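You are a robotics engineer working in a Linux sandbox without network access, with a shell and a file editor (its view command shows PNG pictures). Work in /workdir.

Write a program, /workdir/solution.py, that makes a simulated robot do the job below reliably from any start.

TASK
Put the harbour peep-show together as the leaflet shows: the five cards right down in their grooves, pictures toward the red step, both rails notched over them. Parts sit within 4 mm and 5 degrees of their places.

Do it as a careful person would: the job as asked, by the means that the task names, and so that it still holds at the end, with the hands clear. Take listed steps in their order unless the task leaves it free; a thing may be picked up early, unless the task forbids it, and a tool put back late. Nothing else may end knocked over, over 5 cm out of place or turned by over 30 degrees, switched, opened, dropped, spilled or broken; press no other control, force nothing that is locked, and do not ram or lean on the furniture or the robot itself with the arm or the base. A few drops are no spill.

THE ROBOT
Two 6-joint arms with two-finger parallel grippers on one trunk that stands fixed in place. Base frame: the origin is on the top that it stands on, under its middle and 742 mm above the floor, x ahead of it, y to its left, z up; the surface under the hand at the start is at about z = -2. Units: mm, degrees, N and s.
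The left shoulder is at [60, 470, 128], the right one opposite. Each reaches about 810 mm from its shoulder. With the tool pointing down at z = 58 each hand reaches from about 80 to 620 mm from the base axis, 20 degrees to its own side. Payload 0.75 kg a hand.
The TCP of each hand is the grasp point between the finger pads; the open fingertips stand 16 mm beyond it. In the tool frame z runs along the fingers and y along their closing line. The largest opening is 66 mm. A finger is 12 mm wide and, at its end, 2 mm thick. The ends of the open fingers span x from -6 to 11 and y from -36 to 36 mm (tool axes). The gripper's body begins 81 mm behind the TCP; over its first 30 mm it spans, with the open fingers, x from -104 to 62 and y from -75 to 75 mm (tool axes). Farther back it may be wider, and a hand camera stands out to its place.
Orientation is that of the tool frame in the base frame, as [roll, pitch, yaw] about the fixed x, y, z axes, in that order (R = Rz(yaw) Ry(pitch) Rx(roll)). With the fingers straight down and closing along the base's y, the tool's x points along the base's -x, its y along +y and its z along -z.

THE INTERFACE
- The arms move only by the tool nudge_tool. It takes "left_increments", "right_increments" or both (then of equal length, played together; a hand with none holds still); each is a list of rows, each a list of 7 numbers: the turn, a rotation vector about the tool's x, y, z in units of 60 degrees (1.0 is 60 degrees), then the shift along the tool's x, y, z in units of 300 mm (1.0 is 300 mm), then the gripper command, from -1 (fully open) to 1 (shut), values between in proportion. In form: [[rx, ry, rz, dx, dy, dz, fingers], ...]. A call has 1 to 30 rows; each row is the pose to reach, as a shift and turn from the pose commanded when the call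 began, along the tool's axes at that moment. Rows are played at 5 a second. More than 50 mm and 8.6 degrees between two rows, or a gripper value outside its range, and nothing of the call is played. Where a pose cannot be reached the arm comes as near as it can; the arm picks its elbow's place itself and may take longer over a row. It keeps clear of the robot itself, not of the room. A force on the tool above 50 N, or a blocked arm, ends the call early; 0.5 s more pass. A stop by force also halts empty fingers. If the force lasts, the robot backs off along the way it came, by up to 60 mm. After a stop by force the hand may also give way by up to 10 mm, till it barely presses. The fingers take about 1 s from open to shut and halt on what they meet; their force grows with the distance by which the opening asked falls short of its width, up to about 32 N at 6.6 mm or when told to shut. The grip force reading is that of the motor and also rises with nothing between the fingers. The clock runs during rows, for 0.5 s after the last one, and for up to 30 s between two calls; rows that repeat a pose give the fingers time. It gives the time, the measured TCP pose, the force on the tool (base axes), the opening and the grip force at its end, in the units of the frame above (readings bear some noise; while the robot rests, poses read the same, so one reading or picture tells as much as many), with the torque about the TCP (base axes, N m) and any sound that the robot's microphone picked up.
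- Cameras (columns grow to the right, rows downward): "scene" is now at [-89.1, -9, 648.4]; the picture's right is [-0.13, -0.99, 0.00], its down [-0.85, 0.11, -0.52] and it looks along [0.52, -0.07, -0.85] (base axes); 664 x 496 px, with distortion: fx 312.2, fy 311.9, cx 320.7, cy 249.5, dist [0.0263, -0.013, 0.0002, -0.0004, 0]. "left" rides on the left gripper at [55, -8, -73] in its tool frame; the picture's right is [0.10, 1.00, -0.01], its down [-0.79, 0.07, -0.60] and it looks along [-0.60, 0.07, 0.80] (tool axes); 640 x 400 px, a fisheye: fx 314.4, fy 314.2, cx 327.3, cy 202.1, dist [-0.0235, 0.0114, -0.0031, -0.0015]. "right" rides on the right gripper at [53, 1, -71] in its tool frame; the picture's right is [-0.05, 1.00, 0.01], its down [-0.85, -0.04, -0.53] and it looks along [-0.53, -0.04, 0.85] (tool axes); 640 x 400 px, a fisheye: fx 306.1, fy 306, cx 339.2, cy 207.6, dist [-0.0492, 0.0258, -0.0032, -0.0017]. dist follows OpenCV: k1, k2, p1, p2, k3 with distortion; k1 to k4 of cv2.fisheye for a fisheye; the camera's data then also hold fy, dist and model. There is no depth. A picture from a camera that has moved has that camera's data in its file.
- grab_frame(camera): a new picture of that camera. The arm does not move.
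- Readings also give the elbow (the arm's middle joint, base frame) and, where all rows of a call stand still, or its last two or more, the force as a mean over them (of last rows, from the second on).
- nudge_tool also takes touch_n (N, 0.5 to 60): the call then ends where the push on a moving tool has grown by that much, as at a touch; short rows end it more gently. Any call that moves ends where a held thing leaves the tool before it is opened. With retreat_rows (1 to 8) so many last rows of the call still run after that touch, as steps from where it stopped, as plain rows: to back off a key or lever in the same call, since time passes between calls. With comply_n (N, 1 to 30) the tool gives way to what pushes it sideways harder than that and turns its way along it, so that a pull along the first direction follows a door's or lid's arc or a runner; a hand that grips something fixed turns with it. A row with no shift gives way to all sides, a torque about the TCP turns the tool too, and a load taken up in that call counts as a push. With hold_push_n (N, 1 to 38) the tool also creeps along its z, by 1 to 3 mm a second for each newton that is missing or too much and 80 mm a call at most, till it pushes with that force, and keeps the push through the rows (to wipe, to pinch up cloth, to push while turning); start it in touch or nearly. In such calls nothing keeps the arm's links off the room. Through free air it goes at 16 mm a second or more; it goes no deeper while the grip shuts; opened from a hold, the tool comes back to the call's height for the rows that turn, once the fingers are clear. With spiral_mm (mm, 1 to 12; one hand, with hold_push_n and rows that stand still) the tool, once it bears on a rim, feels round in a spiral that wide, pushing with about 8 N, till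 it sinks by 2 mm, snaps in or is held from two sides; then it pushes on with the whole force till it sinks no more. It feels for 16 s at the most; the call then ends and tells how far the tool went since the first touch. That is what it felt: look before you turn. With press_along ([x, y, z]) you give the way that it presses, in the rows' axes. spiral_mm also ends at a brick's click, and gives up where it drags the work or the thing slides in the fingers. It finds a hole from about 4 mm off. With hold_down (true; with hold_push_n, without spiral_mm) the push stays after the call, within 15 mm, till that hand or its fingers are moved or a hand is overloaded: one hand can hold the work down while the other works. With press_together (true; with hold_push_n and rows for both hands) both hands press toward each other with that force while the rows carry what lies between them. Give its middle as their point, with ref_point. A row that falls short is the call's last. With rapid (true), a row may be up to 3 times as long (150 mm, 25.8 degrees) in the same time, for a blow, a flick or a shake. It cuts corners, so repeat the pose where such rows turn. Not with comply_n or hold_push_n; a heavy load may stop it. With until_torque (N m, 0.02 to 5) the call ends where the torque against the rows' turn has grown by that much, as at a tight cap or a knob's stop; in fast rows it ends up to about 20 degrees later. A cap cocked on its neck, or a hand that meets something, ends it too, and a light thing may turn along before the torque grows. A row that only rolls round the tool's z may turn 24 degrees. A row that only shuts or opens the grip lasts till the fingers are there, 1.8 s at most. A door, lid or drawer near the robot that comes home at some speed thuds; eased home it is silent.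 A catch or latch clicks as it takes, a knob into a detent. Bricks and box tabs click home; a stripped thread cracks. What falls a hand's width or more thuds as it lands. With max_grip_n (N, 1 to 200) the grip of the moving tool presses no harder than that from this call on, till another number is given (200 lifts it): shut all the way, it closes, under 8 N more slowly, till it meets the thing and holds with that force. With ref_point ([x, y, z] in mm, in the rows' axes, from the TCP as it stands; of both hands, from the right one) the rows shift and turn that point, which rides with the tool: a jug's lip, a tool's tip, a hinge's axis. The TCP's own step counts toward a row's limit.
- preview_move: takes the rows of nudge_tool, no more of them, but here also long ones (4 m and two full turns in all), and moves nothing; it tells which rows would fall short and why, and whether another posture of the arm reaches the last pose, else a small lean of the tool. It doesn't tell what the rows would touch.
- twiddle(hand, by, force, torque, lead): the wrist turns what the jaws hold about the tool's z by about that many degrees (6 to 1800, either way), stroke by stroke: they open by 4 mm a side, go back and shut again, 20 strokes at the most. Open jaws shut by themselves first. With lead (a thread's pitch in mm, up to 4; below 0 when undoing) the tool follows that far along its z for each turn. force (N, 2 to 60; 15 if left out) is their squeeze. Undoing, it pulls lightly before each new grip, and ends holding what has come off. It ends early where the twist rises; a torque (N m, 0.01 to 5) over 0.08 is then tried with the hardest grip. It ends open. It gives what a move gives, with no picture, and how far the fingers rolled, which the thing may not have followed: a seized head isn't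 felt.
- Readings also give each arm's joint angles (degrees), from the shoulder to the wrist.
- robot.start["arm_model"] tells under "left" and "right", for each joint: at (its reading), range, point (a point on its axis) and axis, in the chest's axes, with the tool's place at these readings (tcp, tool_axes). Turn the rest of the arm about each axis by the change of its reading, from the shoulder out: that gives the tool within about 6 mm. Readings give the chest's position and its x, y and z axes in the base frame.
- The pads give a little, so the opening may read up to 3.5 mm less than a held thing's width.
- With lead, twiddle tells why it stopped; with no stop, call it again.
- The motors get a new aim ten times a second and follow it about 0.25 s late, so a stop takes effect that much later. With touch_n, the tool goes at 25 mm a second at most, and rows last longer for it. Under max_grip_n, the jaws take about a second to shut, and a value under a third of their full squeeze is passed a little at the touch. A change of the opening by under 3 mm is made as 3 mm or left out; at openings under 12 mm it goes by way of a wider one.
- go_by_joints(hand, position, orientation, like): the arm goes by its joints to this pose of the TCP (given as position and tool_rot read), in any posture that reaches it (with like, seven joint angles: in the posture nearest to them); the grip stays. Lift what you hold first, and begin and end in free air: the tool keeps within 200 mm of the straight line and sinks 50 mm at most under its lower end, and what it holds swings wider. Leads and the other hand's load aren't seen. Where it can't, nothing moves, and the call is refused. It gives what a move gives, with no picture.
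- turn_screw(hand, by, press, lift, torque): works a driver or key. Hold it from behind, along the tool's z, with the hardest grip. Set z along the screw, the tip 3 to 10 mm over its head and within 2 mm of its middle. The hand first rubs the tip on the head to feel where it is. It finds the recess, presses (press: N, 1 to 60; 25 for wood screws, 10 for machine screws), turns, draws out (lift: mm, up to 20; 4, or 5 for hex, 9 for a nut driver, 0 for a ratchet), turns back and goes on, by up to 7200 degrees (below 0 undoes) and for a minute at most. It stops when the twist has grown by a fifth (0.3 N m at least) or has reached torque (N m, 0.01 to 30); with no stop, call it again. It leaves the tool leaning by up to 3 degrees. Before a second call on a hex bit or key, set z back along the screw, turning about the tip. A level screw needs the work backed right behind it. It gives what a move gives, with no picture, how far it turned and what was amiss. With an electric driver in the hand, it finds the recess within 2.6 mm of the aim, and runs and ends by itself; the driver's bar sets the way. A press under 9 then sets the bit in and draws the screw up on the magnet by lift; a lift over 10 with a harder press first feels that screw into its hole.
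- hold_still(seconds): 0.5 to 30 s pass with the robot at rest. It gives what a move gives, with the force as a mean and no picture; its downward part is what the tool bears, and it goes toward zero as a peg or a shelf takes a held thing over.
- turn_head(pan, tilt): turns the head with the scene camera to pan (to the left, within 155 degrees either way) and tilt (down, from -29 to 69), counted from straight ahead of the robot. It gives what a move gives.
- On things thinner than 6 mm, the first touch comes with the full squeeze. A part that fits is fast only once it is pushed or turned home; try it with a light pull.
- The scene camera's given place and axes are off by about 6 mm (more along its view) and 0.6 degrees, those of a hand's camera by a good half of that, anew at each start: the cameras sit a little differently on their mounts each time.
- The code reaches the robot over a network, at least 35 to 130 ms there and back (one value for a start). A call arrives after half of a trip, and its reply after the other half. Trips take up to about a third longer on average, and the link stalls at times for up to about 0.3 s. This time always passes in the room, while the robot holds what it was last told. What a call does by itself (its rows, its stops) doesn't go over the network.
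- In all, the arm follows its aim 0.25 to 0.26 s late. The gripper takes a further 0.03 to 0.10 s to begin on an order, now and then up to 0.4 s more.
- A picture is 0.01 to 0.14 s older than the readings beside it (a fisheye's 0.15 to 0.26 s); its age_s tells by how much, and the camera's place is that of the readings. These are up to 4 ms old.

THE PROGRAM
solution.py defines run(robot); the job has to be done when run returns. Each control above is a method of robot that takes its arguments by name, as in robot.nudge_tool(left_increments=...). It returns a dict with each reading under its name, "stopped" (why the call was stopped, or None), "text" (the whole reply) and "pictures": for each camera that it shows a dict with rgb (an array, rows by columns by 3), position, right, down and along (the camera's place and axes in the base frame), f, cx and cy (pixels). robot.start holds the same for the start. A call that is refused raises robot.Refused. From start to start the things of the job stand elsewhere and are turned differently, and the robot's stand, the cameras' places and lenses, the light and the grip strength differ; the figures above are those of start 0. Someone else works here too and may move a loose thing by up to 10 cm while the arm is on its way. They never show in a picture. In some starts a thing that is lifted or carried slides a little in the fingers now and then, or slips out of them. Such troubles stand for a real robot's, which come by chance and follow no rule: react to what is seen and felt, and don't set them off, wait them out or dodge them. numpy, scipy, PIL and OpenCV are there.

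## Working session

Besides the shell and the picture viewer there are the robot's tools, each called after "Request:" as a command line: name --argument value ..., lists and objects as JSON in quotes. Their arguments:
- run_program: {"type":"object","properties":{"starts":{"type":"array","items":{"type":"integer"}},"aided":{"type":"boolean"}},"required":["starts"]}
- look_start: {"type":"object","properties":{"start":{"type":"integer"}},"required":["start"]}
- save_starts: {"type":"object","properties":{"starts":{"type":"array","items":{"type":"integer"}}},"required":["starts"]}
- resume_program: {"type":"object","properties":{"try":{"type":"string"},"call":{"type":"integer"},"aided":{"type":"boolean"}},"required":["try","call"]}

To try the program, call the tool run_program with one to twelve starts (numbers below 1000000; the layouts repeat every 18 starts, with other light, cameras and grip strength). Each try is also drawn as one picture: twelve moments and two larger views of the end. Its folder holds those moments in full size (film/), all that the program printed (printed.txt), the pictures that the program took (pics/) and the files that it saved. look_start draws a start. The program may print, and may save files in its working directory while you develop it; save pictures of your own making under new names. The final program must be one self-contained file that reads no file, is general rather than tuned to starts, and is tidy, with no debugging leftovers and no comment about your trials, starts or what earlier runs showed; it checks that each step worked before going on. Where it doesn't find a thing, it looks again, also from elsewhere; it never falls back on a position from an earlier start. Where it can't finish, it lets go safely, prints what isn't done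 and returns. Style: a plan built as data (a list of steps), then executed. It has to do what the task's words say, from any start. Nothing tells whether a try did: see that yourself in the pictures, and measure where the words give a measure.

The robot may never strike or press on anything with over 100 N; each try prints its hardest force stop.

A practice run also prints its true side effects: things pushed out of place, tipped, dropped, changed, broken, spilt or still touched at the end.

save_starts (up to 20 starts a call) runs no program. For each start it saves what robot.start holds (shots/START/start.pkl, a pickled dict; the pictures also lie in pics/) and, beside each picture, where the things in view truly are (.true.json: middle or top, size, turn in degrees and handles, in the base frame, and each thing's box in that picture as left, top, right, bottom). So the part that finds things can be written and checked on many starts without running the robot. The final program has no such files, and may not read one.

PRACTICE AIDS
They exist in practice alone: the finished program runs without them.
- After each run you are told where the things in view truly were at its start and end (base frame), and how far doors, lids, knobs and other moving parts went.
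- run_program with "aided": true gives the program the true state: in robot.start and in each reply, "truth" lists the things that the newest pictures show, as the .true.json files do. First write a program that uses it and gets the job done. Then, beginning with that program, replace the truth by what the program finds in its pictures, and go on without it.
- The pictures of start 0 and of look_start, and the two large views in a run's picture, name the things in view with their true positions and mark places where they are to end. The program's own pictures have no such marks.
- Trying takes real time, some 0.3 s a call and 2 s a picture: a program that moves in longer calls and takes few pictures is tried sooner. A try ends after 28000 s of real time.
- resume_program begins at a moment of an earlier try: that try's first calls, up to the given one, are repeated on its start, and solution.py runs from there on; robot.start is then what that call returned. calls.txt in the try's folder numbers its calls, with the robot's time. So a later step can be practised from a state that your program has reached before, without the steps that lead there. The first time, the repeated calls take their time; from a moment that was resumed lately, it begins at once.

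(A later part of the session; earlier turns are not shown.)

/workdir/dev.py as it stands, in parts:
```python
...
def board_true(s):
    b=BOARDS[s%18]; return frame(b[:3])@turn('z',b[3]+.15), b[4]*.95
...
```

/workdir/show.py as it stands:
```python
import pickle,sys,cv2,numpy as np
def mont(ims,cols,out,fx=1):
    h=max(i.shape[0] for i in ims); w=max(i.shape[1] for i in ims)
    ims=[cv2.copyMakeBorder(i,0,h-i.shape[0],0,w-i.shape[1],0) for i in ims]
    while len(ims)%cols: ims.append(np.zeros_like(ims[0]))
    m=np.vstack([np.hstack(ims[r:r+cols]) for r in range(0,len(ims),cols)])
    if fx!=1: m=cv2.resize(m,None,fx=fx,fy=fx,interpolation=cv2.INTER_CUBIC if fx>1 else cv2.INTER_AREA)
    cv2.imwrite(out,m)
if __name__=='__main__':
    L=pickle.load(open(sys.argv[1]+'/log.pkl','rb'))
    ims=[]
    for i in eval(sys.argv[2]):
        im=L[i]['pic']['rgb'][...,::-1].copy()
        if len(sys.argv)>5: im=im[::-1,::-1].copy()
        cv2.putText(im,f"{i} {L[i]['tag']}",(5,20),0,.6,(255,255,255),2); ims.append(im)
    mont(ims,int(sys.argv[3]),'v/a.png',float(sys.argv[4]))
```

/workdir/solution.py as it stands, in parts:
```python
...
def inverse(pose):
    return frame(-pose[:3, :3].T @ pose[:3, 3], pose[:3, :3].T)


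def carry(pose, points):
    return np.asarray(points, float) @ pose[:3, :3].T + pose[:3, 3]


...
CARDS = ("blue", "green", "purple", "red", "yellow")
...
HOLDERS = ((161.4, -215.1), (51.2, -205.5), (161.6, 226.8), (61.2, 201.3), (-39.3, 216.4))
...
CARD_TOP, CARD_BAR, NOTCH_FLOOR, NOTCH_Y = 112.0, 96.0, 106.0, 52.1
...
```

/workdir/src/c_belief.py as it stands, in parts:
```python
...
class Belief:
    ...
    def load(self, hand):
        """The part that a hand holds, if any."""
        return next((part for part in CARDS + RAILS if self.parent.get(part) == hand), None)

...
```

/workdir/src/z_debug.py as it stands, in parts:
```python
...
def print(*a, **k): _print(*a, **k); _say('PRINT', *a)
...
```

Request:
run_program --starts '[233,234,235,236,237,238,239,240,241,242,243,244]'

```text
start 233: the program ran to its end; ended at 387 s after 367 calls; force stops 0; side effects: none; picture: runs/029_start233/film.png
truly, at the start (base frame, mm): yellow sky card middle [443.0, -229.0, 65.0], turned -84.0 degrees; green hills card middle [206.0, 177.0, 56.0], turned -84.0 degrees; red houses card middle [401.0, 205.0, 59.0], turned -84.0 degrees; blue boat card middle [334.0, -230.0, 62.0], turned -84.0 degrees; purple curtain card middle [304.0, 169.0, 65.0], turned -84.0 degrees; notched rail middle [282.0, -250.0, 23.0], turned 2.0 degrees; notched rail middle [170.0, -242.0, 20.0], turned -115.0 degrees; grooved stage middle [265.0, -33.0, 33.0], turned -84.0 degrees; peep-show board middle [325.0, -28.0, 15.0], turned -84.0 degrees; peep-show leaflet middle [593.0, -2.0, 129.0], turned -84.0 degrees; round brush middle [795.0, -197.0, 244.0], turned -35.0 degrees; round brush middle [794.0, -147.0, 237.0], turned -35.0 degrees
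truly, at the end (base frame, mm): yellow sky card middle [326.0, -28.0, 77.0], turned -85.0 degrees; green hills card middle [298.0, -29.0, 68.0], turned -85.0 degrees; red houses card middle [270.0, -32.0, 71.0], turned -85.0 degrees; blue boat card middle [243.0, -36.0, 73.0], turned -85.0 degrees; purple curtain card middle [215.0, -39.0, 77.0], turned -85.0 degrees; notched rail middle [275.0, -85.0, 130.0], turned -85.0 degrees; notched rail middle [265.0, 17.0, 130.0], turned -84.0 degrees; grooved stage middle [265.0, -34.0, 33.0], turned -85.0 degrees; peep-show board middle [325.0, -28.0, 15.0], turned -84.0 degrees
The peep-show is together.

start 234: the program ran to its end; ended at 421 s after 366 calls; force stops 0; side effects: none; picture: runs/029_start234/film.png
truly, at the start (base frame, mm): yellow sky card middle [402.0, -212.0, 65.0], turned -85.0 degrees; green hills card middle [175.0, 179.0, 56.0], turned -85.0 degrees; red houses card middle [363.0, 206.0, 59.0], turned -85.0 degrees; blue boat card middle [297.0, -212.0, 61.0], turned -85.0 degrees; purple curtain card middle [270.0, 171.0, 65.0], turned -85.0 degrees; notched rail middle [248.0, -230.0, 24.0], turned -19.0 degrees; notched rail middle [142.0, -235.0, 22.0], turned -117.0 degrees; peep-show board middle [289.0, -18.0, 16.0], turned -85.0 degrees; grooved stage middle [231.0, -23.0, 34.0], turned -85.0 degrees; peep-show leaflet middle [558.0, 6.0, 131.0], turned -87.0 degrees; sap green pigment jar middle [735.0, 184.0, 190.0], turned 107.0 degrees; round brush middle [753.0, -101.0, 246.0], turned 48.0 degrees; round brush middle [758.0, -48.0, 238.0], turned 48.0 degrees; grey stoneware pot middle [781.0, -77.0, 195.0], turned 48.0 degrees
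truly, at the end (base frame, mm): yellow sky card middle [290.0, -16.0, 76.0], turned -85.0 degrees; green hills card middle [263.0, -17.0, 68.0], turned -85.0 degrees; red houses card middle [237.0, -20.0, 70.0], turned -84.0 degrees; blue boat card middle [210.0, -24.0, 73.0], turned -85.0 degrees; purple curtain card middle [184.0, -27.0, 76.0], turned -85.0 degrees; notched rail middle [242.0, -70.0, 127.0], turned 96.0 degrees; notched rail middle [232.0, 28.0, 127.0], turned -84.0 degrees; grooved stage middle [231.0, -22.0, 34.0], turned -85.0 degrees; peep-show board middle [289.0, -18.0, 16.0], turned -85.0 degrees
The peep-show is together.

start 235: the program ran to its end; ended at 369 s after 367 calls; force stops 0; side effects: none; picture: runs/029_start235/film.png
truly, at the start (base frame, mm): yellow sky card middle [409.0, -236.0, 63.0], turned -89.0 degrees; green hills card middle [208.0, 174.0, 55.0], turned -89.0 degrees; red houses card middle [399.0, 187.0, 57.0], turned -89.0 degrees; blue boat card middle [303.0, -229.0, 59.0], turned -89.0 degrees; purple curtain card middle [303.0, 159.0, 63.0], turned -89.0 degrees; notched rail middle [206.0, -202.0, 22.0], turned 144.0 degrees; notched rail middle [108.0, -237.0, 9.0], turned -38.0 degrees; grooved stage middle [250.0, -34.0, 32.0], turned -89.0 degrees; peep-show board middle [308.0, -32.0, 14.0], turned -89.0 degrees; peep-show leaflet middle [576.0, -51.0, 129.0], turned -89.0 degrees
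truly, at the end (base frame, mm): yellow sky card middle [309.0, -33.0, 75.0], turned -89.0 degrees; green hills card middle [282.0, -31.0, 66.0], turned -89.0 degrees; red houses card middle [256.0, -32.0, 69.0], turned -89.0 degrees; blue boat card middle [229.0, -34.0, 71.0], turned -88.0 degrees; purple curtain card middle [202.0, -35.0, 75.0], turned -88.0 degrees; notched rail middle [257.0, -84.0, 126.0], turned 91.0 degrees; notched rail middle [254.0, 16.0, 126.0], turned -89.0 degrees; grooved stage middle [250.0, -34.0, 32.0], turned -89.0 degrees; peep-show board middle [308.0, -32.0, 14.0], turned -89.0 degrees
The peep-show is together.

start 236: the program ran to its end; ended at 422 s after 409 calls; force stops 0; side effects: none; picture: runs/029_start236/film.png
truly, at the start (base frame, mm): yellow sky card middle [399.0, -297.0, 66.0], turned -95.0 degrees; green hills card middle [242.0, 135.0, 57.0], turned -95.0 degrees; red houses card middle [435.0, 128.0, 60.0], turned -95.0 degrees; blue boat card middle [294.0, -278.0, 62.0], turned -95.0 degrees; purple curtain card middle [335.0, 110.0, 66.0], turned -95.0 degrees; notched rail middle [210.0, -298.0, 24.0], turned 13.0 degrees; notched rail middle [90.0, -206.0, 11.0], turned -59.0 degrees; grooved stage middle [261.0, -77.0, 34.0], turned -95.0 degrees; peep-show board middle [320.0, -82.0, 16.0], turned -95.0 degrees; peep-show leaflet middle [589.0, -105.0, 131.0], turned -95.0 degrees
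truly, at the end (base frame, mm): yellow sky card middle [321.0, -82.0, 77.0], turned -95.0 degrees; green hills card middle [295.0, -77.0, 68.0], turned -95.0 degrees; red houses card middle [268.0, -75.0, 71.0], turned -95.0 degrees; blue boat card middle [241.0, -74.0, 73.0], turned -95.0 degrees; purple curtain card middle [214.0, -72.0, 77.0], turned -95.0 degrees; notched rail middle [263.0, -126.0, 129.0], turned -95.0 degrees; notched rail middle [271.0, -27.0, 129.0], turned -95.0 degrees; grooved stage middle [262.0, -76.0, 34.0], turned -95.0 degrees; peep-show board middle [320.0, -82.0, 16.0], turned -95.0 degrees
The peep-show is together.

start 237: the program ran to its end; ended at 414 s after 409 calls; force stops 0; side effects: none; picture: runs/029_start237/film.png
truly, at the start (base frame, mm): yellow sky card middle [450.0, -294.0, 67.0], turned -91.0 degrees; green hills card middle [262.0, 126.0, 58.0], turned -91.0 degrees; red houses card middle [455.0, 133.0, 61.0], turned -91.0 degrees; blue boat card middle [343.0, -283.0, 63.0], turned -91.0 degrees; purple curtain card middle [360.0, 108.0, 67.0], turned -91.0 degrees; notched rail middle [282.0, -304.0, 25.0], turned -179.0 degrees; notched rail middle [133.0, -273.0, 12.0], turned -59.0 degrees; grooved stage middle [297.0, -84.0, 35.0], turned -91.0 degrees; peep-show board middle [356.0, -85.0, 17.0], turned -91.0 degrees; peep-show leaflet middle [626.0, -88.0, 131.0], turned -91.0 degrees; round brush middle [775.0, -206.0, 247.0], turned -2.0 degrees
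truly, at the end (base frame, mm): yellow sky card middle [357.0, -85.0, 78.0], turned -91.0 degrees; green hills card middle [330.0, -82.0, 69.0], turned -91.0 degrees; red houses card middle [303.0, -82.0, 72.0], turned -91.0 degrees; blue boat card middle [276.0, -84.0, 74.0], turned -91.0 degrees; purple curtain card middle [249.0, -83.0, 78.0], turned -91.0 degrees; notched rail middle [302.0, -134.0, 130.0], turned 89.0 degrees; notched rail middle [303.0, -34.0, 130.0], turned 89.0 degrees; grooved stage middle [297.0, -84.0, 35.0], turned -91.0 degrees; peep-show board middle [356.0, -85.0, 17.0], turned -91.0 degrees
The peep-show is together.

start 238: the program ran to its end; ended at 382 s after 372 calls; force stops 0; side effects: none; picture: runs/029_start238/film.png
truly, at the start (base frame, mm): yellow sky card middle [403.0, -248.0, 61.0], turned -96.0 degrees; green hills card middle [258.0, 170.0, 52.0], turned -96.0 degrees; red houses card middle [443.0, 160.0, 55.0], turned -96.0 degrees; blue boat card middle [302.0, -229.0, 57.0], turned -96.0 degrees; purple curtain card middle [347.0, 145.0, 61.0], turned -96.0 degrees; notched rail middle [240.0, -246.0, 21.0], turned -19.0 degrees; notched rail middle [130.0, -208.0, 16.0], turned 47.0 degrees; grooved stage middle [274.0, -35.0, 30.0], turned -96.0 degrees; peep-show board middle [330.0, -40.0, 13.0], turned -96.0 degrees; peep-show leaflet middle [598.0, -59.0, 128.0], turned -93.0 degrees; round brush middle [739.0, -211.0, 237.0], turned -12.0 degrees; round brush middle [760.0, -257.0, 244.0], turned -12.0 degrees; grey stoneware pot middle [773.0, -222.0, 189.0], turned -12.0 degrees; round brush middle [784.0, -190.0, 230.0], turned -12.0 degrees; round brush middle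 [804.0, -233.0, 222.0], turned -12.0 degrees
truly, at the end (base frame, mm): yellow sky card middle [331.0, -40.0, 72.0], turned -96.0 degrees; green hills card middle [305.0, -35.0, 63.0], turned -96.0 degrees; red houses card middle [279.0, -33.0, 66.0], turned -95.0 degrees; blue boat card middle [253.0, -33.0, 68.0], turned -96.0 degrees; purple curtain card middle [227.0, -30.0, 72.0], turned -96.0 degrees; notched rail middle [275.0, -83.0, 121.0], turned -96.0 degrees; notched rail middle [284.0, 13.0, 121.0], turned 84.0 degrees; grooved stage middle [273.0, -34.0, 30.0], turned -96.0 degrees; peep-show board middle [330.0, -40.0, 13.0], turned -96.0 degrees
The peep-show is together.

start 239: the program ran to its end; ended at 400 s after 371 calls; force stops 0; side effects: none; picture: runs/029_start239/film.png
truly, at the start (base frame, mm): yellow sky card middle [406.0, -220.0, 58.0], turned -85.0 degrees; green hills card middle [175.0, 182.0, 50.0], turned -85.0 degrees; red houses card middle [368.0, 208.0, 52.0], turned -85.0 degrees; blue boat card middle [299.0, -220.0, 55.0], turned -85.0 degrees; purple curtain card middle [272.0, 173.0, 58.0], turned -85.0 degrees; notched rail middle [238.0, -252.0, 17.0], turned -6.0 degrees; notched rail middle [178.0, -209.0, 17.0], turned 29.0 degrees; peep-show board middle [290.0, -20.0, 9.0], turned -85.0 degrees; grooved stage middle [231.0, -26.0, 27.0], turned -85.0 degrees; peep-show leaflet middle [568.0, -20.0, 123.0], turned -85.0 degrees; round brush middle [735.0, -194.0, 251.0], turned -51.0 degrees; round brush middle [749.0, -139.0, 243.0], turned -51.0 degrees; grey stoneware pot middle [769.0, -173.0, 189.0], turned -51.0 degrees; round brush middle [789.0, -204.0, 227.0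], turned -51.0 degrees; round brush middle [802.0, -153.0, 235.0], turned -51.0 degrees; sap green pigment jar middle [790.0, 99.0, 185.0], turned 70.0 degrees
truly, at the end (base frame, mm): yellow sky card middle [292.0, -20.0, 70.0], turned -85.0 degrees; green hills card middle [264.0, -20.0, 61.0], turned -85.0 degrees; red houses card middle [237.0, -23.0, 64.0], turned -85.0 degrees; blue boat card middle [210.0, -27.0, 66.0], turned -85.0 degrees; purple curtain card middle [183.0, -30.0, 70.0], turned -85.0 degrees; notched rail middle [242.0, -75.0, 122.0], turned -85.0 degrees; notched rail middle [233.0, 26.0, 122.0], turned -85.0 degrees; grooved stage middle [231.0, -26.0, 27.0], turned -85.0 degrees; peep-show board middle [290.0, -20.0, 9.0], turned -85.0 degrees
The peep-show is together.

start 240: the program ran to its end; ended at 488 s after 416 calls; force stops 0; side effects: none; picture: runs/029_start240/film.png
truly, at the start (base frame, mm): yellow sky card middle [450.0, -251.0, 61.0], turned -92.0 degrees; green hills card middle [275.0, 159.0, 52.0], turned -92.0 degrees; red houses card middle [463.0, 162.0, 55.0], turned -92.0 degrees; blue boat card middle [348.0, -239.0, 57.0], turned -92.0 degrees; purple curtain card middle [369.0, 140.0, 61.0], turned -92.0 degrees; notched rail middle [296.0, -237.0, 21.0], turned 177.0 degrees; notched rail middle [193.0, -218.0, 18.0], turned 143.0 degrees; grooved stage middle [305.0, -46.0, 30.0], turned -92.0 degrees; peep-show board middle [362.0, -47.0, 13.0], turned -92.0 degrees; peep-show leaflet middle [632.0, -55.0, 128.0], turned -92.0 degrees
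truly, at the end (base frame, mm): yellow sky card middle [363.0, -47.0, 72.0], turned -91.0 degrees; green hills card middle [337.0, -44.0, 64.0], turned -91.0 degrees; red houses card middle [311.0, -44.0, 66.0], turned -91.0 degrees; blue boat card middle [285.0, -45.0, 68.0], turned -92.0 degrees; purple curtain card middle [259.0, -44.0, 72.0], turned -91.0 degrees; notched rail middle [310.0, -94.0, 122.0], turned 89.0 degrees; notched rail middle [312.0, 4.0, 122.0], turned -91.0 degrees; grooved stage middle [305.0, -45.0, 30.0], turned -92.0 degrees; peep-show board middle [362.0, -47.0, 13.0], turned -92.0 degrees
Could not notch the left rail over the cards: the second rail is not where it was.
The peep-show is together.

start 241: the program ran to its end; ended at 386 s after 387 calls; force stops 0; side effects: none; picture: runs/029_start241/film.png
truly, at the start (base frame, mm): yellow sky card middle [457.0, -233.0, 63.0], turned -84.0 degrees; green hills card middle [233.0, 147.0, 55.0], turned -84.0 degrees; red houses card middle [416.0, 174.0, 57.0], turned -84.0 degrees; blue boat card middle [355.0, -234.0, 59.0], turned -84.0 degrees; purple curtain card middle [326.0, 140.0, 63.0], turned -84.0 degrees; notched rail middle [302.0, -238.0, 24.0], turned -167.0 degrees; notched rail middle [218.0, -254.0, 24.0], turned -40.0 degrees; grooved stage middle [289.0, -50.0, 33.0], turned -84.0 degrees; peep-show board middle [345.0, -44.0, 16.0], turned -84.0 degrees; peep-show leaflet middle [612.0, 64.0, 131.0], turned -84.0 degrees
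truly, at the end (base frame, mm): yellow sky card middle [346.0, -44.0, 74.0], turned -84.0 degrees; green hills card middle [320.0, -44.0, 66.0], turned -84.0 degrees; red houses card middle [294.0, -47.0, 68.0], turned -84.0 degrees; blue boat card middle [269.0, -51.0, 71.0], turned -84.0 degrees; purple curtain card middle [243.0, -53.0, 74.0], turned -84.0 degrees; notched rail middle [300.0, -96.0, 124.0], turned 95.0 degrees; notched rail middle [290.0, -1.0, 124.0], turned -84.0 degrees; grooved stage middle [289.0, -49.0, 33.0], turned -85.0 degrees; peep-show board middle [345.0, -44.0, 16.0], turned -84.0 degrees; peep-show leaflet middle [612.0, 64.0, 131.0], turned -84.0 degrees
The peep-show is together.

start 242: the program ran to its end; ended at 383 s after 372 calls; force stops 0; side effects: none; picture: runs/029_start242/film.png
truly, at the start (base frame, mm): yellow sky card middle [392.0, -283.0, 60.0], turned -96.0 degrees; green hills card middle [248.0, 139.0, 52.0], turned -96.0 degrees; red houses card middle [435.0, 128.0, 54.0], turned -96.0 degrees; blue boat card middle [291.0, -263.0, 57.0], turned -96.0 degrees; purple curtain card middle [338.0, 113.0, 60.0], turned -96.0 degrees; notched rail middle [235.0, -259.0, 20.0], turned 176.0 degrees; notched rail middle [130.0, -275.0, 17.0], turned -116.0 degrees; grooved stage middle [263.0, -67.0, 30.0], turned -96.0 degrees; peep-show board middle [320.0, -73.0, 12.0], turned -96.0 degrees; peep-show leaflet middle [589.0, -69.0, 127.0], turned -97.0 degrees; round brush middle [770.0, -294.0, 244.0], turned 15.0 degrees
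truly, at the end (base frame, mm): yellow sky card middle [321.0, -73.0, 71.0], turned -96.0 degrees; green hills card middle [295.0, -68.0, 63.0], turned -96.0 degrees; red houses card middle [269.0, -66.0, 66.0], turned -96.0 degrees; blue boat card middle [242.0, -65.0, 68.0], turned -96.0 degrees; purple curtain card middle [217.0, -63.0, 71.0], turned -96.0 degrees; notched rail middle [263.0, -116.0, 121.0], turned 84.0 degrees; notched rail middle [274.0, -19.0, 121.0], turned -96.0 degrees; grooved stage middle [263.0, -68.0, 30.0], turned -96.0 degrees; peep-show board middle [320.0, -73.0, 12.0], turned -96.0 degrees; peep-show leaflet middle [589.0, -69.0, 127.0], turned -97.0 degrees
The peep-show is together.

start 243: the program ran to its end; ended at 389 s after 383 calls; force stops 0; side effects: none; picture: runs/029_start243/film.png
truly, at the start (base frame, mm): yellow sky card middle [388.0, -208.0, 58.0], turned -86.0 degrees; green hills card middle [164.0, 191.0, 49.0], turned -86.0 degrees; red houses card middle [355.0, 215.0, 52.0], turned -86.0 degrees; blue boat card middle [282.0, -207.0, 54.0], turned -86.0 degrees; purple curtain card middle [260.0, 181.0, 58.0], turned -86.0 degrees; notched rail middle [212.0, -239.0, 17.0], turned 13.0 degrees; notched rail middle [84.0, -191.0, 4.0], turned -22.0 degrees; peep-show board middle [276.0, -10.0, 9.0], turned -86.0 degrees; grooved stage middle [218.0, -14.0, 27.0], turned -86.0 degrees; peep-show leaflet middle [553.0, 15.0, 123.0], turned -85.0 degrees; sap green pigment jar middle [731.0, 140.0, 184.0], turned 139.0 degrees; round brush middle [709.0, -70.0, 228.0], turned -1.0 degrees; round brush middle [737.0, -109.0, 235.0], turned -1.0 degrees; grey stoneware pot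 middle [742.0, -75.0, 182.0], turned -1.0 degrees
truly, at the end (base frame, mm): yellow sky card middle [277.0, -9.0, 70.0], turned -85.0 degrees; green hills card middle [250.0, -8.0, 61.0], turned -85.0 degrees; red houses card middle [223.0, -11.0, 64.0], turned -85.0 degrees; blue boat card middle [197.0, -15.0, 66.0], turned -85.0 degrees; purple curtain card middle [170.0, -17.0, 70.0], turned -85.0 degrees; notched rail middle [228.0, -62.0, 121.0], turned 95.0 degrees; notched rail middle [219.0, 37.0, 121.0], turned -85.0 degrees; grooved stage middle [218.0, -14.0, 27.0], turned -86.0 degrees; peep-show board middle [276.0, -10.0, 9.0], turned -86.0 degrees
The peep-show is together.

start 244: the program ran to its end; ended at 384 s after 372 calls; force stops 0; side effects: none; picture: runs/029_start244/film.png
truly, at the start (base frame, mm): yellow sky card middle [393.0, -278.0, 66.0], turned -95.0 degrees; green hills card middle [244.0, 146.0, 57.0], turned -95.0 degrees; red houses card middle [432.0, 137.0, 60.0], turned -95.0 degrees; blue boat card middle [290.0, -258.0, 62.0], turned -95.0 degrees; purple curtain card middle [338.0, 121.0, 66.0], turned -95.0 degrees; notched rail middle [225.0, -273.0, 26.0], turned -165.0 degrees; notched rail middle [99.0, -236.0, 19.0], turned -125.0 degrees; grooved stage middle [261.0, -61.0, 35.0], turned -95.0 degrees; peep-show board middle [318.0, -67.0, 18.0], turned -95.0 degrees; peep-show leaflet middle [590.0, -69.0, 132.0], turned -97.0 degrees; round brush middle [787.0, -218.0, 250.0], turned 3.0 degrees; round brush middle [822.0, -261.0, 258.0], turned 3.0 degrees; grey stoneware pot middle [826.0, -221.0, 198.0], turned 3.0 degrees
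truly, at the end (base frame, mm): yellow sky card middle [319.0, -67.0, 77.0], turned -95.0 degrees; green hills card middle [293.0, -62.0, 69.0], turned -96.0 degrees; red houses card middle [267.0, -60.0, 72.0], turned -96.0 degrees; blue boat card middle [240.0, -59.0, 74.0], turned -95.0 degrees; purple curtain card middle [214.0, -57.0, 77.0], turned -95.0 degrees; notched rail middle [262.0, -110.0, 128.0], turned 85.0 degrees; notched rail middle [271.0, -13.0, 128.0], turned -95.0 degrees; grooved stage middle [261.0, -61.0, 35.0], turned -96.0 degrees; peep-show board middle [318.0, -67.0, 18.0], turned -95.0 degrees; peep-show leaflet middle [590.0, -69.0, 132.0], turned -97.0 degrees
The peep-show is together.
```

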